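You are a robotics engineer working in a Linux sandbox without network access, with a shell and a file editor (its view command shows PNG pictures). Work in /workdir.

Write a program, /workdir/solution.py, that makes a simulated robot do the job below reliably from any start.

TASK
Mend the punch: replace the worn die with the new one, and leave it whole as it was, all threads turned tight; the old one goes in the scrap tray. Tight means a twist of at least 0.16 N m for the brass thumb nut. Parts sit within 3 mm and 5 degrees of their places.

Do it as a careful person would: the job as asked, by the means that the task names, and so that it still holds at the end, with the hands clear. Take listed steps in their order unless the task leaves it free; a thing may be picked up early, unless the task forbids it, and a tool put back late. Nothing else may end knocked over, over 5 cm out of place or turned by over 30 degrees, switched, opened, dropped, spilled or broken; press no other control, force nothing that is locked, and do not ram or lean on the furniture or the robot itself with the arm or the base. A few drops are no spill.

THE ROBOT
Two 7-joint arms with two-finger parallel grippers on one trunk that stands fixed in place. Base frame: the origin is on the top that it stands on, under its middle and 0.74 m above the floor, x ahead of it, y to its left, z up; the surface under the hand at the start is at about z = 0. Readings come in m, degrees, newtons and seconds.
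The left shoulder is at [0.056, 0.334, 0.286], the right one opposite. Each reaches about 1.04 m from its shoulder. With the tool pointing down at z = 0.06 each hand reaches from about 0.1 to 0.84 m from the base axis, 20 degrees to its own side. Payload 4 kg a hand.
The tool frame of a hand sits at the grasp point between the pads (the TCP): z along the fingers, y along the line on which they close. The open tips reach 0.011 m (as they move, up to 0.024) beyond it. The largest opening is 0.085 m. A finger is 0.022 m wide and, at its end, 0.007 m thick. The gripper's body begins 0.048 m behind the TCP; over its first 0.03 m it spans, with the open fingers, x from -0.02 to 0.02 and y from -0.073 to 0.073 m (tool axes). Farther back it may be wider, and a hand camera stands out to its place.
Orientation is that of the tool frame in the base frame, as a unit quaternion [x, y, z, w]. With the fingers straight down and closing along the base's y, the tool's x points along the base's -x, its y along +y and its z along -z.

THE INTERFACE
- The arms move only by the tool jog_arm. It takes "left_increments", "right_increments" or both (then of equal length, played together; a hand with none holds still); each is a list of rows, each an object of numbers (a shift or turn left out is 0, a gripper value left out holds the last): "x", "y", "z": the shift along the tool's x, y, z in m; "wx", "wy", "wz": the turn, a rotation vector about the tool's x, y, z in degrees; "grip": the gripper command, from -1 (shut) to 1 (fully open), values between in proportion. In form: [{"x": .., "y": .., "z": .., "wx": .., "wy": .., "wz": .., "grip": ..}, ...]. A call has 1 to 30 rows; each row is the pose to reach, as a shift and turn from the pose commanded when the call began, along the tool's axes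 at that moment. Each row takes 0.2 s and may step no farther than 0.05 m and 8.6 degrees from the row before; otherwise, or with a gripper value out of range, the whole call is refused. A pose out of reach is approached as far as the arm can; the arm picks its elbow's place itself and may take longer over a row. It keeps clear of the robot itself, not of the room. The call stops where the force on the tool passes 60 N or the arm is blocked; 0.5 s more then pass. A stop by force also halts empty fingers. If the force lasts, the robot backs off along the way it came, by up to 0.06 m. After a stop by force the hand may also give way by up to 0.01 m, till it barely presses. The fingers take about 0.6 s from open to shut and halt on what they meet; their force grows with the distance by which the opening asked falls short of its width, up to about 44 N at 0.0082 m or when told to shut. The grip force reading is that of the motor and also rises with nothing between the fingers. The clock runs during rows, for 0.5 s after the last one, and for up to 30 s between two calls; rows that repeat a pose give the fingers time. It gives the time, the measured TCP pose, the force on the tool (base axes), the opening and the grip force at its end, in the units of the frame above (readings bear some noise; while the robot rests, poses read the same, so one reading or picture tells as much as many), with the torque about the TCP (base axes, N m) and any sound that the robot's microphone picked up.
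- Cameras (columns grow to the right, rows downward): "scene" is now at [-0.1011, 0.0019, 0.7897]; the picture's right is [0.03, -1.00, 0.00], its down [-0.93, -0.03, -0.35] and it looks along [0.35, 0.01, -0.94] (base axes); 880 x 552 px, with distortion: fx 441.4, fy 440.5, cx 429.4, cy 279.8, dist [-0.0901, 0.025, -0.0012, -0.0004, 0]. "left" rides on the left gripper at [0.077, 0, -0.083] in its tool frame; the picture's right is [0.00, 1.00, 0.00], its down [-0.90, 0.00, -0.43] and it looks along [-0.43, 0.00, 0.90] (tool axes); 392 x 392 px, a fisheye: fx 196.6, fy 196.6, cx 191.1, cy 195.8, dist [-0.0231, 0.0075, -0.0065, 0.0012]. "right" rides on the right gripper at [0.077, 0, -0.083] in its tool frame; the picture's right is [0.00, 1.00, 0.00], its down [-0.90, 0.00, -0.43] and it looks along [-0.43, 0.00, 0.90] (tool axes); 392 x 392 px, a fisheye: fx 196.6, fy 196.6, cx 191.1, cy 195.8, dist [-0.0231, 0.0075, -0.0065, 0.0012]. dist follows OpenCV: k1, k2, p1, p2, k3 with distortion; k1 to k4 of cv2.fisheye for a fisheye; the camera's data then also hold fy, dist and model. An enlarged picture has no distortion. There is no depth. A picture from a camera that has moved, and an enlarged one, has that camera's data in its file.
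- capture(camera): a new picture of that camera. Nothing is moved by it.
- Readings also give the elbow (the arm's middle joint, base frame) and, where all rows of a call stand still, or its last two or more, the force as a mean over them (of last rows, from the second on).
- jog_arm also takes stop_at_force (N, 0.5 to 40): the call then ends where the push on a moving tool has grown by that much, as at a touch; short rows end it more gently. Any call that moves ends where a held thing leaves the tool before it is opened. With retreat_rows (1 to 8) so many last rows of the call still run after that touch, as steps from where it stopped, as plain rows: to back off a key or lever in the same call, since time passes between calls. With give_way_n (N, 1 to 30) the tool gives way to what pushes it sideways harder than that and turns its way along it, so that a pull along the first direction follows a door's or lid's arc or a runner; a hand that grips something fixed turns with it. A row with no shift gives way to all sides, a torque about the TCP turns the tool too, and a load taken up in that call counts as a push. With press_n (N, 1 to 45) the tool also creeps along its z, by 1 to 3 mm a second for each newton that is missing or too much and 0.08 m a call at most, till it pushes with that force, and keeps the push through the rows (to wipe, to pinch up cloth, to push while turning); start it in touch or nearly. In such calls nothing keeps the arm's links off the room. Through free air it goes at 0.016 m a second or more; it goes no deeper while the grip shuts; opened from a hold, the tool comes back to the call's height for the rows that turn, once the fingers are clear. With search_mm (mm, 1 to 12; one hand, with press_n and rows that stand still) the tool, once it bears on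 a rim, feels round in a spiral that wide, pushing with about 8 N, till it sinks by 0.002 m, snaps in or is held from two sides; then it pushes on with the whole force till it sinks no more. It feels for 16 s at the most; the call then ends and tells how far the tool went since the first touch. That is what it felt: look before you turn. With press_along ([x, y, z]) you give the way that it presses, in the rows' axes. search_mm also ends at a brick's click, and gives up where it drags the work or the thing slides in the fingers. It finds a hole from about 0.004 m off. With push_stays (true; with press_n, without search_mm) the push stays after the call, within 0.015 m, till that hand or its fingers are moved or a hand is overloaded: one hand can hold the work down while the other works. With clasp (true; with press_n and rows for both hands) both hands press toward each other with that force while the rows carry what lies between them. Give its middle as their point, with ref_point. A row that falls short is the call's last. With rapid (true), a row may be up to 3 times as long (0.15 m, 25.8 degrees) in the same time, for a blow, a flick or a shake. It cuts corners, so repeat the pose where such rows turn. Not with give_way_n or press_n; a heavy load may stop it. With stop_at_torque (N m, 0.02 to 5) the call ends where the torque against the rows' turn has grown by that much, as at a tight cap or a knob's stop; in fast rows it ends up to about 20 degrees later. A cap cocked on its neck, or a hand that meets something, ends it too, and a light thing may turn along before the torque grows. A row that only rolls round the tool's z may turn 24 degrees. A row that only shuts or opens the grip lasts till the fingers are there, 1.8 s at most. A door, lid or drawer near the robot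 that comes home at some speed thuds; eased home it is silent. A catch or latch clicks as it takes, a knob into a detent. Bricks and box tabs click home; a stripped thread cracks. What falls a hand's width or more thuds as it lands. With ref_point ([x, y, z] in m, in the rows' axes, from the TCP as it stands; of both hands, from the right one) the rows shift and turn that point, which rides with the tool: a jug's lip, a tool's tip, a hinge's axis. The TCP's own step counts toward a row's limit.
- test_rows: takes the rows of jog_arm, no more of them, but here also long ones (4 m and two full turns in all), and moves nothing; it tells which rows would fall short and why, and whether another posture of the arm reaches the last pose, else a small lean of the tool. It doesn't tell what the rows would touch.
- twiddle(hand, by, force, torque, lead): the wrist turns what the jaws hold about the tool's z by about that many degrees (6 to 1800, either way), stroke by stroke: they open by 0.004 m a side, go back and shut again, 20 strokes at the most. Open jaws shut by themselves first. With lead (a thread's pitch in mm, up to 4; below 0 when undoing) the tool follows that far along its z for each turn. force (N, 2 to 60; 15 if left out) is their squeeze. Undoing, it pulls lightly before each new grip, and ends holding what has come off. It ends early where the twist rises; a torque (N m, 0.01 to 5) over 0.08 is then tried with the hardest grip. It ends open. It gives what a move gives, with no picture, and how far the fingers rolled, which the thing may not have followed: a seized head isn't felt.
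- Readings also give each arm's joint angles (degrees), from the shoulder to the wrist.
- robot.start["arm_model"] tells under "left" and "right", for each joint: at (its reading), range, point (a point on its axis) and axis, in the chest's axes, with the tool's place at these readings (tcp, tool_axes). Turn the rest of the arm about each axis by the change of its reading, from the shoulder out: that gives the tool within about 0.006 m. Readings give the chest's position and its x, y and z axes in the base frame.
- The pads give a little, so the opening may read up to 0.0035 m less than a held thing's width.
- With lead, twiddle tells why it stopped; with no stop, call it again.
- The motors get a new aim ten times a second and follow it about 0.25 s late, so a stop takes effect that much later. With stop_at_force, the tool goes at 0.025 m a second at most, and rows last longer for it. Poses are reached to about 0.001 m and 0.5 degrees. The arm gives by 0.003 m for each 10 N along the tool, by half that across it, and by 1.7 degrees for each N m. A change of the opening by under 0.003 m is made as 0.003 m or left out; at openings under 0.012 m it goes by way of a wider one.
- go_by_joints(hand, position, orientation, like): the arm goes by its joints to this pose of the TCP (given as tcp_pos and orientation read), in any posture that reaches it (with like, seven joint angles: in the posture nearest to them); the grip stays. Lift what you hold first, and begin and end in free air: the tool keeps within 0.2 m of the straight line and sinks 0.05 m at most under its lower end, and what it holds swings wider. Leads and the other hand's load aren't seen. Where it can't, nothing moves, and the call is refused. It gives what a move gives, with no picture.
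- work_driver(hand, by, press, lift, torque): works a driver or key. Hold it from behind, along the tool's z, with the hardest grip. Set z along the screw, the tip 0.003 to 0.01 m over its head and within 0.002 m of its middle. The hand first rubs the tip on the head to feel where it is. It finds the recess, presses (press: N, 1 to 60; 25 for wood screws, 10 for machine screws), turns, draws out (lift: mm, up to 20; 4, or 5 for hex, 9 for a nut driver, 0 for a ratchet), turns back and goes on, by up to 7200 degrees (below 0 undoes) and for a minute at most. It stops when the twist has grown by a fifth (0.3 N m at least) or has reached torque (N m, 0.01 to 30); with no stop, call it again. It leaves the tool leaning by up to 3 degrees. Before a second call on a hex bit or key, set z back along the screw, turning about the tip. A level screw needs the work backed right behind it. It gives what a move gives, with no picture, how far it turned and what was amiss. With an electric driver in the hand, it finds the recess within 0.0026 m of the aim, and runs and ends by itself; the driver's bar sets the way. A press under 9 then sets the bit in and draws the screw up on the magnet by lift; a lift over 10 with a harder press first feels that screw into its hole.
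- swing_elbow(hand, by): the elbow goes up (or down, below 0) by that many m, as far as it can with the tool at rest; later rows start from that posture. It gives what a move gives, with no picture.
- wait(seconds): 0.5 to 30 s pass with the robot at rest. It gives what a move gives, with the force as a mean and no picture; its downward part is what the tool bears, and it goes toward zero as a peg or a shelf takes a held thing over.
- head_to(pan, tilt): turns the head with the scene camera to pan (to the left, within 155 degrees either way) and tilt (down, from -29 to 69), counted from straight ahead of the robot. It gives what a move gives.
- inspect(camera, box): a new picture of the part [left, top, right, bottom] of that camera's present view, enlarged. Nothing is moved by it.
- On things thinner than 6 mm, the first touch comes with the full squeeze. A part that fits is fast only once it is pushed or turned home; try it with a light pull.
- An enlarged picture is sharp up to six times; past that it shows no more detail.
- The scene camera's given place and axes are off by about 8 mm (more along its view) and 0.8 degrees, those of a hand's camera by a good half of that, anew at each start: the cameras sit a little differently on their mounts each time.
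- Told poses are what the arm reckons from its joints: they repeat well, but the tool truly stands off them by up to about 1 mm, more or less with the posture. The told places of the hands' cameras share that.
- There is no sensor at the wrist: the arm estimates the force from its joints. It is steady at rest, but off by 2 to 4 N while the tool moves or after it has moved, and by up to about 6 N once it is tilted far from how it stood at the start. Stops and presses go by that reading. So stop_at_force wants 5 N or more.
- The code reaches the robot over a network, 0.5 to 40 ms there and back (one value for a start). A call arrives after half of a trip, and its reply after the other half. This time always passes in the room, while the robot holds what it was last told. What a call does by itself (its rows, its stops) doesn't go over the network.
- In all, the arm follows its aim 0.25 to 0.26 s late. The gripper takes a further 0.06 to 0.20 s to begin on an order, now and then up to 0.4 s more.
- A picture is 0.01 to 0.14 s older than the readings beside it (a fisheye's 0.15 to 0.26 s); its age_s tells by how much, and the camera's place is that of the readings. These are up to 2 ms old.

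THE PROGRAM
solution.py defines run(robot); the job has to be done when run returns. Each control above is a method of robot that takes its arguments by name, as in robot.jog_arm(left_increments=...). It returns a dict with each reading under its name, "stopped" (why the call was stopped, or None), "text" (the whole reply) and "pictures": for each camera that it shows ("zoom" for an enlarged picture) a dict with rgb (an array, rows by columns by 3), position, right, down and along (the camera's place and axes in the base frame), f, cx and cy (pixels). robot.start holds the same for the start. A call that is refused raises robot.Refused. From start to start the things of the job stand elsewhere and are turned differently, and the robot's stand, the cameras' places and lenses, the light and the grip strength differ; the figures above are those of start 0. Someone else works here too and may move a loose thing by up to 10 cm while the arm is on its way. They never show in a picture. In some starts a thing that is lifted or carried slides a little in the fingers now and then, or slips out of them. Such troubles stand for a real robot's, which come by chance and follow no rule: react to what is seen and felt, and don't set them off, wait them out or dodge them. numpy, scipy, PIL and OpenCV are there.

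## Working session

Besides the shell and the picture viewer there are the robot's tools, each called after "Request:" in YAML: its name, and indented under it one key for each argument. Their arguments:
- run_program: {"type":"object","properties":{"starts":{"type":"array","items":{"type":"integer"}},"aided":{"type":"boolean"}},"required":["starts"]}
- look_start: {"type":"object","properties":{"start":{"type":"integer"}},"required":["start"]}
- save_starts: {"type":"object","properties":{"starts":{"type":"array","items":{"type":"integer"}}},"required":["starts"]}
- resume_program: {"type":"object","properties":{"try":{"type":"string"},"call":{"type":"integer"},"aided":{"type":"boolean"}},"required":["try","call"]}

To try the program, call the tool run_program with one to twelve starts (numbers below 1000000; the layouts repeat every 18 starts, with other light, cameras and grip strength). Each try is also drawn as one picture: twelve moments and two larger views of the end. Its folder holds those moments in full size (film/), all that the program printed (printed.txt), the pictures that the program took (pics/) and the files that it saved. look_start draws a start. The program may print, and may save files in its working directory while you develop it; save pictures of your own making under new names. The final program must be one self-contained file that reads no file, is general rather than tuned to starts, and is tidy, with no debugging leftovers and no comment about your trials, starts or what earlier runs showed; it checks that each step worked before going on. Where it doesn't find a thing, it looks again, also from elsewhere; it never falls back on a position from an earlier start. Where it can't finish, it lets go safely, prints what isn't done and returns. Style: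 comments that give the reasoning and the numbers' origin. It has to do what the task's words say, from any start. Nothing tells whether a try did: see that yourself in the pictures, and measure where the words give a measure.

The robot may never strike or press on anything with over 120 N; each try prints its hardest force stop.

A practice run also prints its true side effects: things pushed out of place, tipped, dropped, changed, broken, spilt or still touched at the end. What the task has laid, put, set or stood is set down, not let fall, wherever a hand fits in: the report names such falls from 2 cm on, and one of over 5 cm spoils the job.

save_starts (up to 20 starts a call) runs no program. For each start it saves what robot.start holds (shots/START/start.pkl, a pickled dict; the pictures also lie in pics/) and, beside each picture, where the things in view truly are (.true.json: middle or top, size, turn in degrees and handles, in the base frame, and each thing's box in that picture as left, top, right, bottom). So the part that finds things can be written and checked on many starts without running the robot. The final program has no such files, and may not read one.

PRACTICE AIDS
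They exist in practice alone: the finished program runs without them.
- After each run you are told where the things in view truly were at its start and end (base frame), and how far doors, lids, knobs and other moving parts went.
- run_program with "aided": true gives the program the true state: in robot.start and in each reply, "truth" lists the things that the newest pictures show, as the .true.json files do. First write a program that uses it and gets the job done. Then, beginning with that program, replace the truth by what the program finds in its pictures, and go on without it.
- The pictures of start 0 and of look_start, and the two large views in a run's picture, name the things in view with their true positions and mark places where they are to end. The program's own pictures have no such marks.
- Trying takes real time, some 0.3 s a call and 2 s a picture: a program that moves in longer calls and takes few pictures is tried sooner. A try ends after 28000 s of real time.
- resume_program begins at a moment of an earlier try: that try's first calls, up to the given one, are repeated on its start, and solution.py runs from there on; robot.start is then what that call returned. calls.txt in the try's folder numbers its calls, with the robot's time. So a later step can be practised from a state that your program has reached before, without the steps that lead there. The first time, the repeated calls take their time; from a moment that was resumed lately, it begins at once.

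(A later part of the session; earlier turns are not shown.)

```bash
cd /workdir; cat src/d_room.py
```

```text
# ------------------------------------------------------------------------- the room

HEADROOM = 0.018        # in passing: for a part that slides down in the fingers, and for cut corners
OVER_BENCH = 0.038      # no loose thing, wherever it has been moved, is taller than 32 mm
OVER_CLUTTER = 0.12     # where the bench is hidden, or other things lie on it


class Room:
    """What stands on the bench, and the ways for a hand through it."""

    def __init__(self, rig):
        self.things = [Thing("mast", MAST, np.zeros(3)), Thing("mast's foot", MAST_FOOT, np.zeros(3))]
        self.things += [Thing("pedestal", PEDESTAL, arm.shoulder * (1, 1, 0)) for arm in rig.arms]
        self.base = self.rest = self.tray = None
        self.seats = {}     # each part as it belongs in the punch
        self.used = []      # where parts have been put down; if that did not help, another place may
        self.grid = Grid((0.2, 0, 0), 0.9, 0.003)
        # Maps of the distance to anything but bare bench, to clutter, and to the bench's edge.
        self.room_around = self.to_clutter = self.to_edge = None

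    def note(self, thing):
        self.things = [other for other in self.things if other.name != thing.name] + [thing]
        return thing

    def block_off(self, place):
        """Keep away from a place where something was felt."""
        self.things.append(Thing("something", Kind((pin(0.06, 0, 0.035),)), place * (1, 1, 0)))

    def chart(self, view, punch):
        """Map the bare bench: smooth grey in large pieces round the punch. The wall stands where it ends."""
        grid, points = self.grid, self.grid.points()
        hidden = np.any([draw(view, grid, thing) for thing in self.things if thing.kind is LEAFLET], 0)
        plain = plain_cells(view, grid) & view.shows(points) & ~hidden
        pieces, count = ndimage.label(~grown(~plain, 0.012, grid))
        near = np.bincount(pieces[apart(points, punch.foot) < 0.47], minlength=count + 1) * grid.step ** 2
        bare = grown((pieces > 0) & (near[pieces] > 0.004), 0.012, grid) & (apart(points, punch.foot) < 0.7)
        if not bare.any():
            raise Trouble("no bare bench is in view")
        # The punch is bolted down square to the bench.
        along = (points - punch.foot) @ punch.axes[:, :2]
        low, high = np.percentile(along[bare], (0.3, 99.7), axis=0)
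        self.to_edge = np.minimum(along - low, high - along).min(-1)
        self.note(Thing("wall", WALL, punch.at(v=high[1]), punch.yaw))
        known = np.any([thing.beside(thing.kind.body, points) < 0.1 for thing in self.things if thing.kind is not WALL], 0)
        self.room_around = ndimage.distance_transform_edt(bare) * grid.step
        self.to_clutter = ndimage.distance_transform_edt(bare | known | (self.to_edge < 0.02)) * grid.step

    def others(self, part):
        return [thing for thing in self.things if thing is not part]

    def height_near(self, points, reach, part):
        """The top of whatever a fallen part could lie on, within reach of each point."""
        return np.max([np.where(thing.beside(solid, points) < reach, thing.foot[2] + solid.high, 0)
                       for thing in self.others(part) if thing.kind.height < LOW for solid in thing.kind.solids], 0)

    def stand_for(self, part):
        """What a part waits on: the holder cannot stand on its punch, the others stand on the bench (None)."""
        return self.rest if part.kind is HOLDER else None

    def on_punch(self, part):
        """Whether a part stands in its seat, or over it on the posts."""
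        return apart(part.foot, self.seats[part].foot) < 0.006 and part.foot[2] > 0.01

    def gaps(self, poses, balls, things):
        """The least gap between the balls and each of the things, at each pose."""
        points = placed(balls, poses) - balls[:, 3:] * UP
        return np.stack([np.min([np.maximum(thing.beside(solid, points) - balls[:, 3] - thing.kind.margin,
                                            points[..., 2] - thing.foot[2] - solid.high).min(-1)
                                 for solid in thing.kind.solids], 0) for thing in things], -1)

    def cost(self, arm, poses, balls, part=None, lift=0.0):
        """How ill each pose suits the arm, which also has to rise from it by lift."""
        cost = np.maximum(arm.strain(poses), arm.strain(raised(poses, lift)))
        cost[(placed(balls, poses)[..., 2] - 1.2 * balls[:, 3]).min(-1) < 0] = np.inf        # the bench
        near = np.isfinite(cost)
        gaps = self.gaps(poses[near], balls, self.others(part))
        # As a last resort the hand may use up the margin round a low thing: it feels its way there.
        spare = np.array([thing.kind.margin * (thing.kind.height < LOW) for thing in self.others(part)])
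        crowding = 3 * lack(gaps, 0.03).sum(-1) + 20 * (gaps.min(-1) < -0.0005)
        cost[near] += np.where((gaps + spare).min(-1) > -0.0005, crowding, np.inf)
        return cost

    def rise_to_clear(self, poses, balls, part):
        """How far the balls have to rise from each pose to pass well over what is under them."""
        points = placed(balls, poses) - balls[:, 3:] * UP
        floor = np.where(self.grid.read(self.to_clutter, points) < balls[:, 3] + 0.02, OVER_CLUTTER, OVER_BENCH)
        for thing in self.others(part):
            for solid in thing.kind.solids if thing.kind.height < TALL else ():
                over = thing.beside(solid, points) < balls[:, 3] + thing.kind.margin + HEADROOM / 2
                floor = np.where(over, np.maximum(floor, thing.foot[2] + solid.high + HEADROOM), floor)
        return np.maximum((floor - points[..., 2]).max(-1), 0)

    def clear_of(self, pose, hold):
        """The pose over this one at which the held part is free of its place."""
        return raised(pose, min(self.rise_to_clear(pose, hold.balls, hold.part), 0.13))

    def edge_cost(self, points):
        """A part that gets away near the bench's edge ends on the floor."""
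        return lack(self.grid.read(self.to_edge, points), 0.25)

    def bench_places(self, part, lying=False):
        """Free places for a part, as rows of x, y, z, yaw and cost: near by, with room around."""
        feet = self.grid.points()[::6, ::6][self.room_around[::6, ::6] > 0.02]
        yaws = (0,) if part.kind.round and not lying else np.arange(0, 360, 30)
        places = np.array([(*foot, yaw, 0) for foot in feet[apart(feet, part.foot) < 0.55] for yaw in yaws]).reshape(-1, 5)
        balls = np.pad(np.unique(cloud(part.kind)[:, :2], axis=0), ((0, 0), (0, 2)))
        points = placed(balls, places)
        # The bare patch already stops about 10 mm short of things, at their shadows.
        room = np.minimum(self.grid.read(self.room_around, points) + 0.01, self.grid.read(self.to_clutter, points) - 0.02).min(-1)
        places, room = places[room > 0.012], room[room > 0.012]
        room = np.minimum(room, self.gaps(raised(places, -1), balls, self.others(part)).min(-1))
        places[:, 4] = 4 * apart(places, part.foot) + 4 * lack(room, 0.06) + 10 * self.edge_cost(places)
        places[:, 4] += 3 * sum(lack(apart(places, place), 0.1) for place in self.used)
        return places[room > 0.012]

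    def route(self, arm, start, goal, opening, hold=None):
        """Poses, one a row, that take the hand from start to goal: round the shoulder, bowed
        out where need be, and no higher than it has to go. None if there is no such way."""
        part = hold and hold.part
        balls = np.vstack([hand_balls(opening)] + ([hold.balls] if hold else []))
        tall = [thing for thing in self.things if thing.kind.height >= TALL]
        ends = np.array([start, goal])
        rolls = arm.roll(ends)
        if abs(rolls[0]) > 140 and np.allclose(start, arm.pose):
            # Near half a turn only the joint tells which way round it is; the left one is mirrored.
            joint = arm.read("joint angles")[6] * np.sign(-arm.shoulder[1])
            rolls[0] = joint + wrap(rolls[0] - joint)
        # A hand that starts too near something, or at the end of its reach, may still leave.
        least_gap = np.minimum(self.gaps(ends, balls, tall).min(0) - 0.001, 0)
        least_reach = min(arm.spare_reach(start) - 0.001, 0.008)
        t, bows = np.linspace(0, 1, 31)[:, None], np.linspace(-1, 1, 27) * max(0.18, apart(start, goal) / 3)
        bearing = np.interp(t, (0, 1), heading(ends[:, :3] - arm.shoulder))
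        ways = []
        for turning in ((0, 1), (0, 0.5), (0.5, 1)):        # the part of the way on which the hand turns
            lattice = np.zeros((len(t), len(bows), 5))
            lattice[..., :3] = (arm.shoulder + np.interp(t, (0, 1), apart(ends, arm.shoulder))[..., None] * toward(bearing)
                                + bows[:, None] * toward(heading(goal - start) + 90))
            lattice[..., 3], lattice[..., 4] = bearing + np.interp(t, turning, rolls), np.interp(t, turning, ends[:, 4])
            # It climbs 1.5 m for each m; a turn counts as the way that its camera goes.
            climb = 1.5 * (apart(start, goal) + 0.1 * np.radians(np.ptp(rolls)))
            lattice[..., 2] = np.maximum(start[2] - climb * t, goal[2] - climb * (1 - t)).clip(ends[:, 2].min())
            lattice[..., 2] += np.maximum(self.rise_to_clear(lattice, balls, part), arm.rise_to_reach(lattice))
            gaps = self.gaps(lattice, balls, tall)
            costs = 6 * lattice[..., 2] + lack(gaps, 0.05).sum(-1) + arm.cramp(lattice) / 3
            costs += 2 * self.edge_cost(lattice) if hold else 0
            costs[(gaps < least_gap).any(-1) | (arm.spare_reach(lattice) < least_reach)] = np.inf
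            cost, track = cheapest_track(costs)
            way = lattice[np.arange(len(t)), track]
            way[:, 2] = (way[:, 2] - climb * np.abs(t - t.T)).max(1)
            if arm.spare_reach(way).min() >= least_reach:
                ways.append((cost - 3 * np.ptp(turning), way))
        step = 0.025 if hold else 0.04
        for _, way in cheapest_first(ways):
            return np.vstack([paced(np.array([start, way[0]]), step), paced(way, step), paced(np.array([way[-1], goal]), step)])
        return None


def cheapest_track(costs, swerve=0.3):
    """The cheapest way down a table of costs, from the middle column back to it and by at
    most one column a row. Returns its cost and its columns."""
    columns, middle = np.arange(costs.shape[1]), costs.shape[1] // 2
    totals = [np.where(columns == middle, 0, np.inf)]
    for row in costs[1:]:
        totals.append(row + np.minimum(totals[-1], ndimage.minimum_filter1d(totals[-1], 3) + swerve))
    track = [middle]
    for total in totals[-2::-1]:
        aside = np.abs(columns - track[-1])
        track.append(np.where(aside <= 1, total + aside * swerve, np.inf).argmin())
    return totals[-1][middle], track[::-1]


def paced(way, step):
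    """The way in rows of at most step and 7 degrees (8.6 are allowed). The last is repeated,
    so that the arm, which follows a row late, does not cut the corner that comes next."""
    way = way.copy()
    way[:, 3] = np.unwrap(way[:, 3], period=360)
    change = np.diff(way, axis=0)
    rows = np.maximum(np.linalg.norm(change[:, :3], axis=1) / step, np.abs(change[:, 3:]).sum(1) / 7)
    rows = np.r_[0, np.cumsum(rows)]
    if rows[-1] < 0.001:
        return way[-1:]
    stops = np.r_[np.linspace(0, rows[-1], int(rows[-1]) + 2)[1:], rows[-1]]
    return np.column_stack([np.interp(stops, rows, column) for column in way.T])


class Pilot:
    """Takes the hands through the room."""

    def __init__(self, rig, room):
        self.rig, self.room = rig, room

    def travel(self, arm, goal):
        way = self.room.route(arm, arm.pose, goal, arm.opening, arm.hold)
        if way is None:
            raise NoWay(f"there is no clear way for the {arm.side} hand")
        arm.parked = False
        for piece in np.array_split(way, len(way) // 30 + 1):
            arrived = arm.follow(piece)
            arm.check_hold()
            arm.raise_elbow()
            if not arrived:
                raise NoWay(f"the {arm.side} hand was stopped on its way")

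    def travel_to_best(self, arm, poses, costs):
        """Go to the cheapest of the poses that the hand can get to."""
        ranked = [pose for _, pose in cheapest_first(zip(costs, poses))]
        for pose in ranked[:4] + ranked[4:40:4]:
            way = self.room.route(arm, arm.pose, pose, arm.opening, arm.hold)
            if way is not None and arm.can_follow([way]):
                return self.travel(arm, pose)
        raise NoWay(f"the {arm.side} hand cannot get where it is needed")

    def park(self, arm):
        """Swing an arm away from the other, well over the bench."""
        if not arm.parked:
            outward = np.arange(-60, 91, 15)
            bearings = outward * np.sign(arm.shoulder[1])
            poses = np.column_stack([(arm.shoulder + 0.38 * toward(bearings))[:, :2],
                                     np.full(len(bearings), 0.25), bearings, 0 * bearings])
            self.travel_to_best(arm, poses, self.room.cost(arm, poses, hand_balls(arm.opening)) - outward / 30)
            arm.unwind()
            arm.parked = True

    def back_off(self, arm):
        """Free a hand that is cornered: a step to where it has more room, and if it is empty, a fresh start."""
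        poses = arm.pose + np.pad(0.05 * toward(np.arange(0, 360, 45)), ((0, 0), (0, 2)))
        with suppress(NoWay):
            self.travel_to_best(arm, poses, self.room.cost(arm, poses, hand_balls(arm.opening), arm.hold and arm.hold.part))
        with suppress(NoWay):
            if not arm.hold:
                self.park(arm)

    def make_room_for(self, arm):
        for other in self.rig.arms:
            if other is not arm:
                self.park(other)

    def go_and_see(self, arm, point, height, back, roll=None):
        """Bring the camera over a point: the TCP at that height, and back from the point by that much."""
        yaws, leans = np.array(list(product(np.arange(0, 360, 10), (0, 15, 25)))).T
        poses = np.column_stack([(point - back * toward(yaws))[:, :2], np.full(len(yaws), height), yaws, leans])
        costs = self.room.cost(arm, poses, hand_balls(arm.opening), arm.hold and arm.hold.part) + leans / 5
        costs += np.abs(arm.roll(poses) - arm.roll(arm.pose)) / 200 if roll is None else np.abs(arm.roll(poses) - roll) / 15
        if np.isfinite(costs).any():
            self.make_room_for(arm)
        self.travel_to_best(arm, poses, costs)
```

```bash
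cd /workdir; cat src/c_arm.py
```

```text
# ------------------------------------------------------------------------- arms

# A hand's pose is (x, y, z, yaw, lean): the TCP, the heading of the camera's side, and
# the lean about the closing line, by which the fingers point toward the camera's side.

UPPER_ARM, FOREARM, WRIST = 0.4208, 0.3143, 0.3095      # from the robot's arm model
WIDE_OPEN = 0.085
FINGER_HALF_WIDTH = 0.011
BITE = 0.006        # by which the finger tips pass the point that they grip


def tool_axes(pose):
    """The tool's x, y and z, as the columns of a matrix."""
    lean = np.radians(pose[..., 4:5])
    ahead = toward(pose[..., 3])
    return np.stack([np.cos(lean) * ahead + np.sin(lean) * UP, toward(pose[..., 3] - 90),
                     np.sin(lean) * ahead - np.cos(lean) * UP], -1)


def pose_of(place, axes):
    return np.r_[place, heading(axes[:, 1]) + 90, np.degrees(np.arcsin(axes[2, 0]))]


def raised(pose, by):
    return pose + np.array([0, 0, by, 0, 0])


def tip_depth(opening):
    """How far the finger tips stand beyond the TCP: they swing outward as they shut."""
    return np.interp(opening, (0.030, 0.045, 0.060, 0.085), (0.0236, 0.022, 0.019, 0.011))


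def grip_value(opening):
    return float(np.clip(2 * opening / WIDE_OPEN - 1, -1, 1))


def hand_balls(opening, shut=None):
    """The hand as balls (x, y, z, radius in tool axes), while it goes from opening to shut."""
    tip, jaw = tip_depth(opening if shut is None else shut), opening / 2
    balls = [(0, 0, z, 0.045) for z in (-0.12, -0.17, -0.22, -0.27, -0.31)]     # palm and wrist
    balls += [(0, y, -0.066, 0.02) for y in np.linspace(-0.054, 0.054, 5)]      # linkage
    balls += [(-0.04, 0, -0.125, 0.022), (0.05, 0, -0.17, 0.04)]                # boxes on the wrist
    balls += [(0.077, 0, -0.087, 0.022)]                                        # camera
    for side in (-1, 1):
        balls.append((0, side * (jaw + 0.016), tip - 0.052, 0.016))             # knuckle
        for x in (-0.006, 0.006):                                               # pad
            balls += [(x, side * (jaw + radius - 0.0015), tip - back, radius)
                      for back, radius in ((0.005, 0.005), (0.016, 0.0055), (0.030, 0.008))]
    return np.array(balls)


def placed(balls, pose):
    """The balls' middles in the base frame, for one pose or many."""
    return pose[..., None, :3] + balls[:, :3] @ np.swapaxes(tool_axes(pose), -1, -2)


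def poses_for(points, offset, yaws, leans):
    """The hand's poses that bring an offset (in the tool's axes) to the points."""
    poses = np.zeros(np.shape(yaws) + (5,))
    poses[..., 3], poses[..., 4] = yaws, leans
    poses[..., :3] = points - tool_axes(poses) @ offset
    return poses


@dataclass(eq=False)
class Grip:
    """A way for a hand to hold a part."""
    arm: "Arm"
    width: float            # the part's, between the jaws
    lean: float             # the hand's, as it takes the part
    side: float             # the hand's yaw against the part's
    middle: np.ndarray      # the part's middle, and
    up: np.ndarray          # the way to its top, in the tool's axes

    def top(self, lean):
        """The way to the part's top when the hand has this lean, and yaw 0."""
        return tool_axes(np.array([0, 0, 0, 0, lean])) @ self.up


def plain_grip(arm, kind, lean=0, side=0):
    """The grip on a part that stands upright: the fingers' lowest corner is at its tips' height."""
    bite = min((kind.body.high - kind.tips) / 2, BITE)
    up = tool_axes(np.array([0, 0, 0, 0, lean]))[2]
    contact = kind.tips + FINGER_HALF_WIDTH * abs(up[0]) - bite * up[2]
    return Grip(arm, kind.width, lean, side, (tip_depth(kind.width) - bite) * UP - (contact - kind.waist) * up, up)


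def cloud(kind):
    """Points all over a part's ends, in its own frame, so close that no post fits between."""
    points = []
    for solid in kind.solids:
        if solid.radius:
            end = np.vstack([corners(solid, 8), (solid.u, solid.v, 0)])
        else:
            end = np.array(list(product(np.linspace(-1, 1, 9), (-1, 0, 1), (0,)))) * (solid.half_u, solid.half_v, 0)
        points += [end + solid.low * UP, end + solid.high * UP]
    return np.vstack(points)


class Hold:
    """How a part sits in the hand."""

    def __init__(self, part, pose, grip):
        self.part, self.grip = part, grip
        self.unsure = bool(part.tipped)     # it has to be stood down and taken anew
        self.measure(part, pose)

    def measure(self, seen, pose):
        axes = tool_axes(pose)
        self.offset, self.yaw = (seen.foot - pose[:3]) @ axes, seen.yaw - pose[3]
        self.balls = np.pad(self.offset + cloud(seen.kind) @ seen.axes.T @ axes, ((0, 0), (0, 1)))

    def centre(self):
        """The jaws push a part to their middle, and a plate square to them."""
        self.offset[1], self.yaw = 0.0, -self.grip.side

    def foot(self, pose):
        return pose[:3] + tool_axes(pose) @ self.offset


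class Rig:
    """The robot, with its newest readings."""

    def __init__(self, robot):
        self.robot, self.readings = robot, dict(robot.start)
        self.arms = [Arm(self, "left"), Arm(self, "right")]

    def call(self, control, **arguments):
        reply = getattr(self.robot, control)(**arguments)
        self.readings.update(reply)
        return reply

    def view(self, picture):
        """A view that knows which parts of the picture the robot itself fills."""
        mast = np.linspace((0.045, 0, 0.085, 0.04), (-0.03, 0, 0.03, 0.06), 4)
        column = np.linspace((-0.01, 0, 0.12, 0.04), (-0.15, 0, 0.6, 0.04), 16)
        return View(picture, np.vstack([mast, column] + [arm.balls() for arm in self.arms]))

    def scene_view(self, pan):
        self.call("head_to", pan=float(pan), tilt=69.0)
        self.call("wait", seconds=0.5)
        return self.view(self.call("capture", camera="scene")["pictures"]["scene"]).balance()


class Arm:
    def __init__(self, rig, side):
        self.rig, self.side = rig, side
        start = rig.robot.start
        self.shoulder = np.r_[start["arm_model"][side]["point"][0][:2], 0] + start["chest position"]
        self.parked = False
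        self.hold = None
        self.mount = None       # how its camera is off its told place, once that is measured
        self.grey = None        # the bench's colour in its camera
        self.forget_aim()
        self.first_view, self.first_frame = View(start["pictures"][side], ()), self.frame()

    def read(self, name):
        return np.array(self.rig.readings[f"{self.side}_{name}"], float)

    @property
    def opening(self):
        return float(self.read("gripper_width"))

    def frame(self):
        return self.read("tcp_pos"), Rotation.from_quat(self.read("orientation")).as_matrix()

    @property
    def pose(self):
        """The pose last commanded."""
        return pose_of(*self.aim)

    @property
    def told_pose(self):
        return pose_of(*self.frame())

    def balls(self):
        joints = [self.shoulder * (1, 1, 0), self.shoulder, self.read("elbow"), self.wrist(self.pose)]
        links = [np.linspace(np.r_[a, radius], np.r_[b, radius], 10)
                 for a, b, radius in zip(joints, joints[1:], (0.056, 0.065, 0.055))]
        hand = hand_balls(self.opening)
        return np.vstack(links + [np.c_[placed(hand, self.pose), hand[:, 3]]])

    # --- what the arm can reach

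    def wrist(self, pose):
        return pose[..., :3] - WRIST * tool_axes(pose)[..., 2]

    def roll(self, pose):
        """About what the last joint has to turn, with the elbow up."""
        return wrap(pose[..., 3] - heading(pose[..., :3] - self.shoulder))

    def spare_reach(self, pose):
        """How far the wrist stays inside the shell that the elbow's range (2 to 145 degrees)
        allows, and outside the zone over the shoulder where the arm would have to whip round."""
        line = self.wrist(pose) - self.shoulder
        distance = np.linalg.norm(line, axis=-1)
        return np.minimum.reduce([distance - 0.243, 0.735 - distance, np.hypot(line[..., 0], line[..., 1]) - 0.17])

    def cramp(self, pose):
        """A cost near the ends of reach, and where the upper arm would tip over backward:
        from there its first joint soon runs to its end."""
        from_top = np.linalg.norm(self.wrist(pose) - self.shoulder - UPPER_ARM * UP, axis=-1)
        return 3 * lack(self.spare_reach(pose), 0.06) + 4 * lack(from_top - FOREARM, 0.06)

    def rise_to_reach(self, pose):
        """How far a pose that is too near the shoulder has to rise to be in reach."""
        line = self.wrist(pose) - self.shoulder
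        missing = 0.255 ** 2 - line[..., 0] ** 2 - line[..., 1] ** 2
        return np.where(missing > 0, np.sqrt(np.abs(missing)) - line[..., 2], 0)

    def strain(self, pose):
        """A cost that rises toward the ends of reach and roll, and is infinite at them."""
        roll = np.abs(self.roll(pose))
        return np.where((self.spare_reach(pose) > 0.012) & (roll < 152), self.cramp(pose) + (roll / 130) ** 4, np.inf)

    # --- moving

    def forget_aim(self):
        self.aim, self.sightings = self.frame(), 0

    def jog(self, rows, free=False, **options):
        """Run rows and keep track of the commanded pose, from which the next rows count.
        Each call lands about 0.6 mm off it, so readings taken in free air are averaged in."""
        reply = self.rig.call("jog_arm", **{f"{self.side}_increments": rows}, **options)
        place, axes = self.aim
        shift = axes @ [rows[-1].get(key, 0) for key in ("x", "y", "z")]
        turn = Rotation.from_rotvec([rows[-1].get(key, 0) for key in ("wx", "wy", "wz")], degrees=True)
        place, axes = place + shift, axes @ turn.as_matrix()
        told_place, told_axes = self.frame()
        twist = Rotation.from_matrix(axes.T @ told_axes).as_rotvec()
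        short = np.linalg.norm(told_place - place) > 0.004 or np.linalg.norm(twist) > np.radians(3)
        if reply["stopped"] or "out of reach" in reply["text"] or (free and short):
            self.forget_aim()
            return False
        if free:
            self.sightings += 1
            place = place + (told_place - place) / self.sightings
            axes = axes @ Rotation.from_rotvec(twist / self.sightings).as_matrix()
        self.aim = (place, axes)
        return True

    def rows(self, poses):
        place, axes = self.aim
        rows, last = [], np.zeros(3)
        for pose in poses:
            turn = Rotation.from_matrix(axes.T @ tool_axes(pose)).as_rotvec(degrees=True)
            if np.linalg.norm(turn - last) > 180:       # keep a roll going past half a turn
                turn *= 1 - 360 / np.linalg.norm(turn)
            last = turn
            values = np.r_[axes.T @ (pose[:3] - place), turn]
            rows.append(dict(zip(("x", "y", "z", "wx", "wy", "wz"), map(float, values))))
        return rows

    def follow(self, poses, free=True, **options):
        """Go through the poses, one a row. Returns whether the hand got to the last."""
        return all(self.jog(self.rows(poses[i:i + 30]), free, **options) for i in range(0, len(poses), 30))

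    def line(self, goal, step=0.02, **options):
        """Go straight to a pose near by, by step a row."""
        start = self.pose
        change = goal - start
        change[3] = wrap(change[3])
        count = int(max(np.linalg.norm(change[:3]) / step, np.linalg.norm(change[3:]) / 7)) + 1
        return self.follow(np.linspace(start, start + change, count + 1)[1:], **options)

    def can_follow(self, ways):
        """Ask the robot itself, which also knows its own body. It takes 30 long rows."""
        each = 26 // max(sum(len(way) > 1 for way in ways), 1)
        picked = [pose for way in ways for pose in way[::-len(way) // each][::-1]]
        try:
            reply = self.rig.robot.test_rows(**{f"{self.side}_increments": self.rows(picked)})
        except self.rig.robot.Refused:
            return False
        return "fall short" not in reply["text"]

        self.jog([{"grip": grip_value(opening)}])

    def check_hold(self):
        """Keep the held part's place up to date, and notice when it has left the fingers."""
        hold = self.hold
        if hold:
            hold.part.take_place_of(Thing("", hold.part.kind, hold.foot(self.told_pose), self.told_pose[3] + hold.yaw))
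            if self.opening < hold.grip.width - 0.005:       # the pads give by up to 3.5 mm
                self.hold = None
                raise Lost(f"the {hold.part.name} is not in the fingers")

    def raise_elbow(self):
        """Rolling the hand lets the elbow wander; up, it is clear of the room and the mast."""
        line = self.wrist(self.pose) - self.shoulder
        sideways = np.cross(line, (0, 0, 1))
        bend = np.cross(line, self.read("elbow") - self.shoulder)
        if sideways @ bend < np.cos(np.radians(30)) * np.linalg.norm(sideways) * np.linalg.norm(bend):
            self.rig.call("swing_elbow", hand=self.side, by=0.3)
            self.forget_aim()

    def unwind(self):
        """Bring a parked arm whose upper arm leans backward into its plain posture."""
        joints = self.read("joint angles")
        if joints[1] < 0 or abs(joints[2]) > 100:
            place, axes = self.aim
            outward = heading(place - self.shoulder) * np.sign(self.shoulder[1])
            with suppress(self.rig.robot.Refused):
                self.rig.call("go_by_joints", hand=self.side, position=place.tolist(),
                              orientation=Rotation.from_matrix(axes).as_quat().tolist(),
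                              like=[float(-outward), 13, 0, 100, 0, 65, 0])
            self.forget_aim()

    # --- looking

    def look(self, points=None):
        """A picture from the hand's camera; with points, enlarged to just take them in."""
        self.rig.call("wait", seconds=0.5)      # its pictures are up to 0.26 s old
        if points is None:
            picture = self.rig.call("capture", camera=self.side)["pictures"][self.side]
        else:
            # The camera rides on the hand, so the first picture tells where they will show.
            (place, axes), (first_place, first_axes) = self.frame(), self.first_frame
            self.first_view.correct(np.zeros(6) if self.mount is None else self.mount)
            where = self.first_view.pixels(first_place + (points - place) @ axes @ first_axes.T)
            size = len(self.first_view.rgb)
            half = min(np.ptp(where, axis=0).max(), size - 2) / 2
            middle = np.clip((where.min(0) + where.max(0)) / 2, half, size - 1 - half)
            box = [int(value) for value in np.r_[middle - half, middle + half]]
            picture = self.rig.call("inspect", camera=self.side, box=box)["pictures"]["zoom"]
        view = self.rig.view(picture)
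        if self.mount is not None:
            view.correct(self.mount)
        if self.grey is not None:
            view.grey = self.grey
        return view
```

```bash
cd /workdir; cat src/b_vision.py
```

```text
# ------------------------------------------------------------------------- seeing

GOOD_FIT = 0.55     # least score of a fit by edges; clutter stays under it


class Grid:
    """A level square of points; rows run along the base's x, columns along its y."""

    def __init__(self, middle, half, step):
        self.count = int(np.ceil(half / step))
        self.middle, self.step = np.array(middle, float), step
        self.shape = (2 * self.count + 1,) * 2

    def point(self, row, column):
        cells = np.stack([row - self.count, column - self.count, np.zeros_like(row)], -1)
        return self.middle + self.step * cells

    def points(self):
        return self.point(*np.indices(self.shape))

    def cell(self, points):
        return (points[..., :2] - self.middle[:2]) / self.step + self.count

    def read(self, image, points):
        cell = np.clip(np.rint(self.cell(points)).astype(int), 0, 2 * self.count)
        return image[cell[..., 0], cell[..., 1]]


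class View:
    """A picture with its camera. Colours are given as shares of the bench's own grey,
    which takes out the camera's brightness and colour cast."""

    def __init__(self, picture, spheres):
        self.picture, self.spheres = picture, spheres
        self.rgb = cv2.GaussianBlur(np.asarray(picture["rgb"], np.float32), (0, 0), 0.6)
        self.grey = np.ones(3, np.float32)
        self.correct(np.zeros(6))

    def correct(self, mount):
        """Allow for the camera's true seat: a shift and a turn (rad) in its own axes."""
        told = np.column_stack([self.picture[axis] for axis in ("right", "down", "along")])
        self.eye = np.asarray(self.picture["position"]) + told @ mount[:3]
        self.axes = told @ Rotation.from_rotvec(mount[3:]).as_matrix()

    def pixels(self, points):
        lens = self.picture
        x, y, z = np.moveaxis((points - self.eye) @ self.axes, -1, 0)
        across = np.hypot(x, y) + 1e-9
        # No lens here sees 70 degrees (1.22 rad) off its axis; the lens models fold back beyond.
        angle = np.minimum(np.arctan2(across, z), 1.22)
        if lens.get("model") == "fisheye":
            scale = angle * np.polyval([*lens["dist"][::-1], 1], angle ** 2) / across
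        else:
            scale = np.tan(angle) / across
        x, y = x * scale, y * scale
        if lens.get("model") == "radial":
            k1, k2, p1, p2, k3 = lens["dist"]
            r2 = x * x + y * y
            gain = np.polyval([k3, k2, k1, 1], r2)
            x, y = (x * gain + 2 * p1 * x * y + p2 * (r2 + 2 * x * x),
                    y * gain + p1 * (r2 + 2 * y * y) + 2 * p2 * x * y)
        return np.stack([lens["cx"] + lens["f"] * x, lens["cy"] + lens.get("fy", lens["f"]) * y], -1)

    def colours(self, points):
        """The colours at a table (rows by columns) of points."""
        where = self.pixels(points).astype(np.float32)
        return cv2.remap(self.rgb, where, None, cv2.INTER_LINEAR, borderMode=cv2.BORDER_REPLICATE) / self.grey

    def shows(self, points):
        """Which points lie in the picture and are not hidden by the robot."""
        where = self.pixels(points)
        shown = ((where > 1) & (where < np.array(self.rgb.shape[1::-1]) - 2)).all(-1)
        rays = unit(points - self.eye)
        if self.picture.get("model") == "fisheye":
            shown &= rays @ self.axes[:, 2] > np.cos(np.radians(58))    # its round field
        for *middle, radius in self.spheres:
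            line = middle - self.eye
            if line @ line > radius ** 2:
                shown &= rays @ line < np.sqrt(line @ line - radius ** 2)
        return shown

    def cast(self, points, z):
        """Where the lines of sight through the points meet the level z."""
        rays = points - self.eye
        return self.eye + rays * (z - self.eye[2]) / rays[..., 2:]

    def pixel_size(self, point):
        return 0.001 / np.linalg.norm(self.pixels(point + 0.001 * self.axes[:, 0]) - self.pixels(point))

    def balance(self, points=None):
        """Take the grey from points of bare bench; most of what lies just ahead of the robot is."""
        if points is None:
            points = Grid((0.2, 0, 0), 0.45, 0.01).points()[25:65].reshape(-1, 3)
        self.grey = np.median((self.colours(points[None])[0] * self.grey)[self.shows(points)], 0)
        return self


def has_colour(colours, name):
    """Sort colours (as shares of the bench's grey) into the few that the things have."""
    red, green, blue = np.moveaxis(colours, -1, 0)
    light = colours.mean(-1)
    if name == "red":
        return np.maximum(green, blue) < 0.55 * red
    if name == "amber":     # yellow paint and rust
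        return (blue < 0.8 * red) & (blue < green) & (green > 0.55 * red) & (green < 1.05 * red)
    if name == "wood":      # paler than paint
        return has_colour(colours, "amber") & (blue > 0.5 * red)
    if name == "brass":     # its glare can be plain white
        return has_colour(colours, "amber") | (light > 1.05)
    if name == "blue":
        return (red < 0.82 * blue) & (light < 0.85)
    if name == "dark":
        return light < 0.55
    return (light > 0.6) & (colours.min(-1) > 0.72 * colours.max(-1))      # bare steel


def draw(view, grid, thing):
    """How the thing looks to the view, cast on the grid: each cell's solid, counted from 1."""
    image = np.zeros(grid.shape, np.uint8)
    for number, solid in sorted(enumerate(thing.kind.solids, 1), key=lambda item: item[1].high):
        outlines = np.vstack([thing.outline(solid, z) for z in (solid.low, solid.high)])
        cells = grid.cell(view.cast(outlines, grid.middle[2]))[:, ::-1]
        cv2.fillConvexPoly(image, cv2.convexHull(np.rint(cells * 16).astype(np.int32)), number, shift=4)
    return image


def match_colours(view, thing, slack, yaws):
    """Slide the thing's drawing over the picture, by up to slack and at each yaw.
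    Returns the best score (1: all of it in view, in the right colours) and that place."""
    kind = thing.kind
    level, half = thing.at(z=kind.height / 2), kind.extent + kind.height / 2 + 0.01
    small, large = Grid(level, half, 0.002), Grid(level, half + slack, 0.002)
    colours, shown = view.colours(large.points()), view.shows(large.points())
    names = np.array([None] + [solid.colour for solid in kind.solids])
    agree = {name: (shown * (2.0 * has_colour(colours, name) - 1)).astype(np.float32) for name in set(names[1:])}
    best = (-np.inf, None)
    for yaw in yaws:
        drawing = draw(view, small, replace(thing, yaw=yaw))
        scores = []
        for name, agreement in agree.items():
            stencil = (names == name)[drawing].astype(np.float32)
            area = stencil.sum()
            if name and area > 50:      # slivers tell nothing
                scores.append(cv2.matchTemplate(agreement, stencil / area, cv2.TM_CCORR))
        score = np.mean(scores, 0)
        row, column = np.unravel_index(score.argmax(), score.shape)
        if score[row, column] > best[0]:
            shift = large.point(row + small.count, column + small.count) - level
            best = (score[row, column], replace(thing, foot=thing.foot + shift, yaw=yaw))
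    return best


def find_by_colour(view, thing, reach):
    """Search for a large thing within reach of its place, from patches of its main colour."""
    grid = Grid(thing.top, reach + thing.kind.extent, 0.004)
    mask = has_colour(view.colours(grid.points()), thing.kind.body.colour) & view.shows(grid.points())
    share = cv2.GaussianBlur(mask.astype(np.float32), (0, 0), 0.015 / grid.step)
    peaks = np.argwhere((share == ndimage.maximum_filter(share, 21)) & (share > 0.3))
    best = (-np.inf, None)
    for cell in sorted(peaks, key=lambda cell: -share[tuple(cell)])[:10]:
        seed = replace(thing, foot=np.r_[grid.point(*cell)[:2], thing.foot[2]])
        best = max(best, match_colours(view, seed, 0.08, thing.yaw + np.arange(-90, 90, 10)), key=lambda b: b[0])
    if best[1] is None:
        return best
    return match_colours(view, best[1], 0.01, best[1].yaw + np.arange(-7, 8))


@lru_cache
def wireframe(kind):
    """Points along all edges of a kind: for each its place, the edge's direction and the
    normals of the two faces that meet there; then which are the body's, and which lie
    on a pin's smooth side."""
    rows, of_body, smooth = [], [], []
    bores = [pin(diameter, 0, kind.body.high, u=u) for u, diameter in kind.bores]
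    for solid in (*kind.solids, *bores):
        outline = corners(solid, 48 if solid is kind.body else 24)
        sides = np.roll(outline, -1, 0) - outline
        outward = np.cross(unit(sides), UP)
        for i, (corner, side) in enumerate(zip(outline, sides)):
            for t, (z, face) in product((0,) if solid.radius else np.linspace(0.12, 0.88, 16),
                                        ((solid.low, -UP), (solid.high, UP))):
                rows.append((corner + t * side + z * UP, unit(side), face, face if solid in bores else outward[i]))
                smooth.append(False)
            if solid.radius and solid not in bores:
                for z in np.arange(solid.low + 0.002, solid.high - 0.001, 0.002):
                    rows.append((corner + z * UP, UP, outward[i - 1], outward[i]))
                    smooth.append(True)
        of_body += [solid is kind.body] * (len(rows) - len(of_body))
    return (*np.array(rows).swapaxes(0, 1), np.array(of_body), np.array(smooth))


def edges(thing, eye):
    """The points on a thing's edges that an eye sees, their directions, and weights that sum
    to 1. An edge shows where a face at it does, a smooth side only where it turns away."""
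    points, directions, first, second, of_body, smooth = wireframe(thing.kind)
    body, sight = thing.kind.body, unit((eye - thing.foot) @ thing.axes - points)
    first, second = (first * sight).sum(1), (second * sight).sum(1)
    seen = np.where(smooth, first * second < 0, np.maximum(first, second) > 0.15)
    for z in (body.low + 0.0005, body.high - 0.0005):       # the body hides what lies behind it
        way = (z - points[:, 2]) / (sight[:, 2] + 1e-9)
        crossing = points + way[:, None] * sight
        seen &= of_body | (way <= 0) | (Thing("", thing.kind, 0 * UP).beside(body, crossing) > 0)
    weights = np.linalg.norm(np.cross(directions, sight), axis=1)[seen]
    return thing.foot + points[seen] @ thing.axes.T, directions[seen] @ thing.axes.T, weights / weights.sum()


def match_edges(view, guesses, reach):
    """Slide the guesses (one part in several attitudes) over the picture, by up to reach.
    Returns the best places with their scores: 1 where the picture has edges all along
    the part's own, about 0 on clutter."""
    middle, half = guesses[0].middle, guesses[0].kind.extent + 0.02
    step = max(view.pixel_size(middle), reach / 300, half / 70, 0.0008)
    large, small = Grid(middle, reach + half, step), Grid(middle, half, step)
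    image = cv2.GaussianBlur(np.sqrt(view.colours(large.points())), (0, 0), 0.9)
    along_x, along_y = np.gradient(image, axis=(0, 1))
    # Squaring the slopes as complex numbers doubles their angle, so light-to-dark and
    # dark-to-light count alike. Slopes under 0.008 a cell are grain and shading.
    slope = ((along_x + 1j * along_y) ** 2).mean(-1)
    slope *= view.shows(large.points()) / (np.abs(slope) + 0.008 ** 2)
    field = np.dstack([slope.real, slope.imag]).astype(np.float32)
    score, choice = -1, 0
    for number, guess in enumerate(guesses):
        points, directions, weights = edges(guess, view.eye)
        flat = view.cast(points, middle[2])
        along = view.cast(points + 0.001 * directions, middle[2]) - flat
        cells = np.clip(np.rint(small.cell(flat)).astype(int), 0, 2 * small.count)
        stencil = np.zeros((*small.shape, 2), np.float32)
        np.add.at(stencil, tuple(cells.T), toward(2 * heading(along) + 180)[:, :2] * weights[:, None])
        scores = cv2.matchTemplate(field, stencil, cv2.TM_CCORR)
        score, choice = np.maximum(score, scores), np.where(scores > score, number, choice)
    peaks = np.argwhere((score == ndimage.maximum_filter(score, 7)) & (score > 0.2))
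    return [(score[row, column], guesses[choice[row, column]].posed(large.point(row + small.count, column + small.count)))
            for row, column in sorted(peaks, key=lambda cell: -score[tuple(cell)])[:8]]


# What a fit may change: shifts along the base's x, y and z, and turns about them.
ON_THE_LEVEL, ONLY_HEIGHT, UPRIGHT, ANYHOW = (1, 1, 0, 0, 0, 1), (0, 0, 1, 0, 0, 0), (1, 1, 1, 0, 0, 1), (1,) * 6


def edge_offsets(view, thing, window):
    """Look to both sides of each edge point, as far as the window, for the picture's edge.
    Returns rows of: point, direction looked in, offset found, weight (0 where none is)."""
    points, directions, weights = edges(thing, view.eye)
    normals, steps = unit(np.cross(directions, points - view.eye)), np.linspace(-1, 1, 25)
    lines = points[:, None] + window * steps[:, None] * normals[:, None]
    span = max(view.pixel_size(thing.middle), 0.0003) * normals[:, None]
    change = np.linalg.norm(np.sqrt(view.colours(lines + span)) - np.sqrt(view.colours(lines - span)), axis=-1)
    peak = (change * (1 - 0.3 * steps ** 2)).argmax(1)
    weights = weights * view.shows(points)
    clear = (change.max(1) > 0.04) & (peak > 0) & (peak < len(steps) - 1)
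    return np.c_[points, normals, window * steps[peak], clear * weights / max(weights.sum(), 0.7)]


def refine(views, thing, free):
    """Fit the thing's edges to those in the views, to a fraction of a pixel.
    Returns the share of its edges that were met, and the fitted thing."""
    pixel, lever = max(view.pixel_size(thing.middle) for view in views), thing.kind.extent
    if thing.kind.round and not thing.tipped:
        free = (*free[:5], 0)
    for window in np.maximum((0.003, 0.003, 0.002, 0.0015, 0.001, 0.001), 1.5 * pixel):
        rows = np.vstack([edge_offsets(view, thing, window) for view in views])
        points, normals, offsets, clear = rows[:, :3], rows[:, 3:6], rows[:, 6], rows[:, 7] / len(views)
        effect = np.c_[normals, np.cross(points - thing.middle, normals) / lever] * free
        weights = clear
        for _ in range(6):      # least squares that lets go of points on other things' edges
            weighted = effect.T * weights
            change = np.linalg.solve(weighted @ effect + 1e-3 * np.eye(6), weighted @ offsets)
            misfit = offsets - effect @ change
            weights = clear / (1 + (3 * misfit / window) ** 2) ** 2
        if free[3]:
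            angles = Rotation.from_matrix(Rotation.from_rotvec(change[3:] / lever).as_matrix() @ thing.axes).as_euler("ZYX", degrees=True)
        else:
            angles = (thing.yaw + np.degrees(change[5] / lever),)
        thing = thing.posed(thing.middle + change[:3], *angles)
    return clear @ (np.abs(misfit) < max(0.0006, 0.6 * pixel)), thing


def has_its_colour(view, thing):
    """Whether the body has its colour, just inside the edge of the end that faces the eye."""
    body = thing.kind.body
    facing = unit(view.eye - thing.middle) @ thing.axes[:, 2]
    z = (body.low + body.high + facing * (body.high - body.low)) / 2
    points = 0.8 * thing.outline(body, z) + 0.2 * thing.at(z=z)
    return has_colour(view.colours(points[None]), body.colour).mean() >= 0.5


def checked(view, matches, free):
    """The best matches that have the part's colour, fitted closely and scored anew."""
    matches = [match for match in best_first(matches)[:80] if has_its_colour(view, match[1])][:16]
    fits = [refine([view], guess, free) for _, guess in matches]
    return best_first(((score + met) / 2, fitted) for (score, _), (met, fitted) in zip(matches, fits))


def find_by_edges(view, part, reach):
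    """Search for a part within reach of its place, lying as it does. Returns (score, part), the best first."""
    turns = (0,) if part.kind.round and not part.tipped else range(-8, 9, 2)
    return checked(view, match_edges(view, [part.posed(part.middle, part.yaw + turn) for turn in turns], reach), ON_THE_LEVEL)


def attitudes(part):
    """Yaws, tilts and rolls in which a fallen part may lie, finely enough for a fit to start from."""
    if part.kind.round:
        steps = {0: 360, 30: 45, 60: 30, 90: 15} | ({} if part.kind.reversible else {120: 30, 150: 45, 180: 360})
        return [(yaw, 0, roll) for roll, step in steps.items() for yaw in range(0, 360, step)]
    # The holder comes to rest on an edge, by itself or with its punch or its knob for a prop.
    rolls = range(-120, 121, 30) if part.kind is HOLDER else range(-60, 91, 30)
    slants = [(tilt, 0) for tilt in (14, -14, 28, -28)] + [(0, roll) for roll in rolls]
    return [(part.yaw + turn, *slant) for turn in range(-90, 90, 4) for slant in slants]


def find_fallen(view, part, middles, reach):
    """Search for a part that may lie anyhow, within reach of any of the middles."""
    middles = middles[view.shows(middles)]
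    guesses = [part.posed(0 * UP, *angles) for angles in attitudes(part)]
    matches = [match for middle in middles
               for match in match_edges(view, [replace(guess, foot=guess.foot + middle) for guess in guesses], reach)]
    return checked(view, matches, ANYHOW)


def find_in_hand(view, part):
    """Fit a held part, which may have slid down in the fingers. Returns (score, part).
    One picture of a small part cannot tell down from away, so that one only gets a new height."""
    free = ONLY_HEIGHT if part.kind.round else UPRIGHT
    return best_first(refine([view], part.posed(part.middle - slide * UP), free) for slide in (0, -0.004, 0.004, 0.008, 0.012))[0]


def surround(thing, margin):
    """Points round the body, with a margin: what a close look has to take in."""
    outline = thing.outline(thing.kind.body, thing.kind.waist)
    return (outline[:, None] + margin * toward(np.arange(0, 360, 45))).reshape(-1, 3)


def plain_cells(view, grid):
    """Where the view shows something smooth and grey, as the bare bench is."""
    colours = view.colours(grid.points())
    slopes = np.gradient(cv2.GaussianBlur(np.log(colours + 0.05), (0, 0), 0.8), grid.step, axis=(0, 1))
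    # Shading and grain change the bench's brightness by under 0.7 % a mm; edges by more.
    return (np.hypot(*slopes).mean(-1) < 7) & has_colour(colours, "steel")


def grown(mask, by, grid):
    return ndimage.distance_transform_edt(~mask) * grid.step <= by


def find_leaflet(view, punch):
    """The leaflet stands behind the punch and faces it: a large patch of print with bare
    bench before and beside it. Returns a score of up to 1 and the leaflet."""
    grid = Grid(punch.at(v=0.3), 0.75, 0.003)
    printed = ~grown(~grown(~plain_cells(view, grid), 0.02, grid), 0.02, grid)
    evidence = view.shows(grid.points()) * (2.0 * printed - 1)
    body = LEAFLET.body

    def border(u, v, yaw, inset):
        """Points along the foot and the sides of its face, for many places at once."""
        along = np.linspace(-0.95, 0.95, 24)
        side = np.r_[along * body.half_u, np.sign(along) * (body.half_u - inset)]
        up = np.r_[np.full(24, inset), np.abs(along) * 0.15]
        back = np.where(up > 0, up * LEAFLET_SLANT, up) - body.half_v
        return (punch.at(u, v)[:, None] + side[:, None] * toward(yaw)[:, None]
                + back[:, None] * toward(yaw + 90)[:, None] + np.maximum(up, 0)[:, None] * UP)

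    def around(middle, half, step):
        axes = [m + np.arange(-h, h + s / 2, s) for m, h, s in zip(middle, half, step)]
        return np.array(list(product(*axes))).T

    places = around((0, 0.36, punch.yaw), (0.36, 0.16, 32), (0.02, 0.01, 4))
    scores = sum(sign * grid.read(evidence, view.cast(border(*places, inset), 0)).mean(1)
                 for sign, inset in ((1, 0.01), (1, 0.04), (-1, -0.02), (-1, -0.03))) / 4
    # The patch takes in the shadow at its foot, so the card's own edges settle the place.
    places = around(places[:, scores.argmax()], (0.032, 0.024, 5), (0.004, 0.002, 0.7))
    step = np.sqrt(view.colours(border(*places, 0.003))) - np.sqrt(view.colours(border(*places, -0.003)))
    u, v, yaw = places[:, np.minimum(step.mean(-1), 0.15).mean(1).argmax()]
    return scores.max(), Thing("leaflet", LEAFLET, punch.at(u, v), yaw)
```

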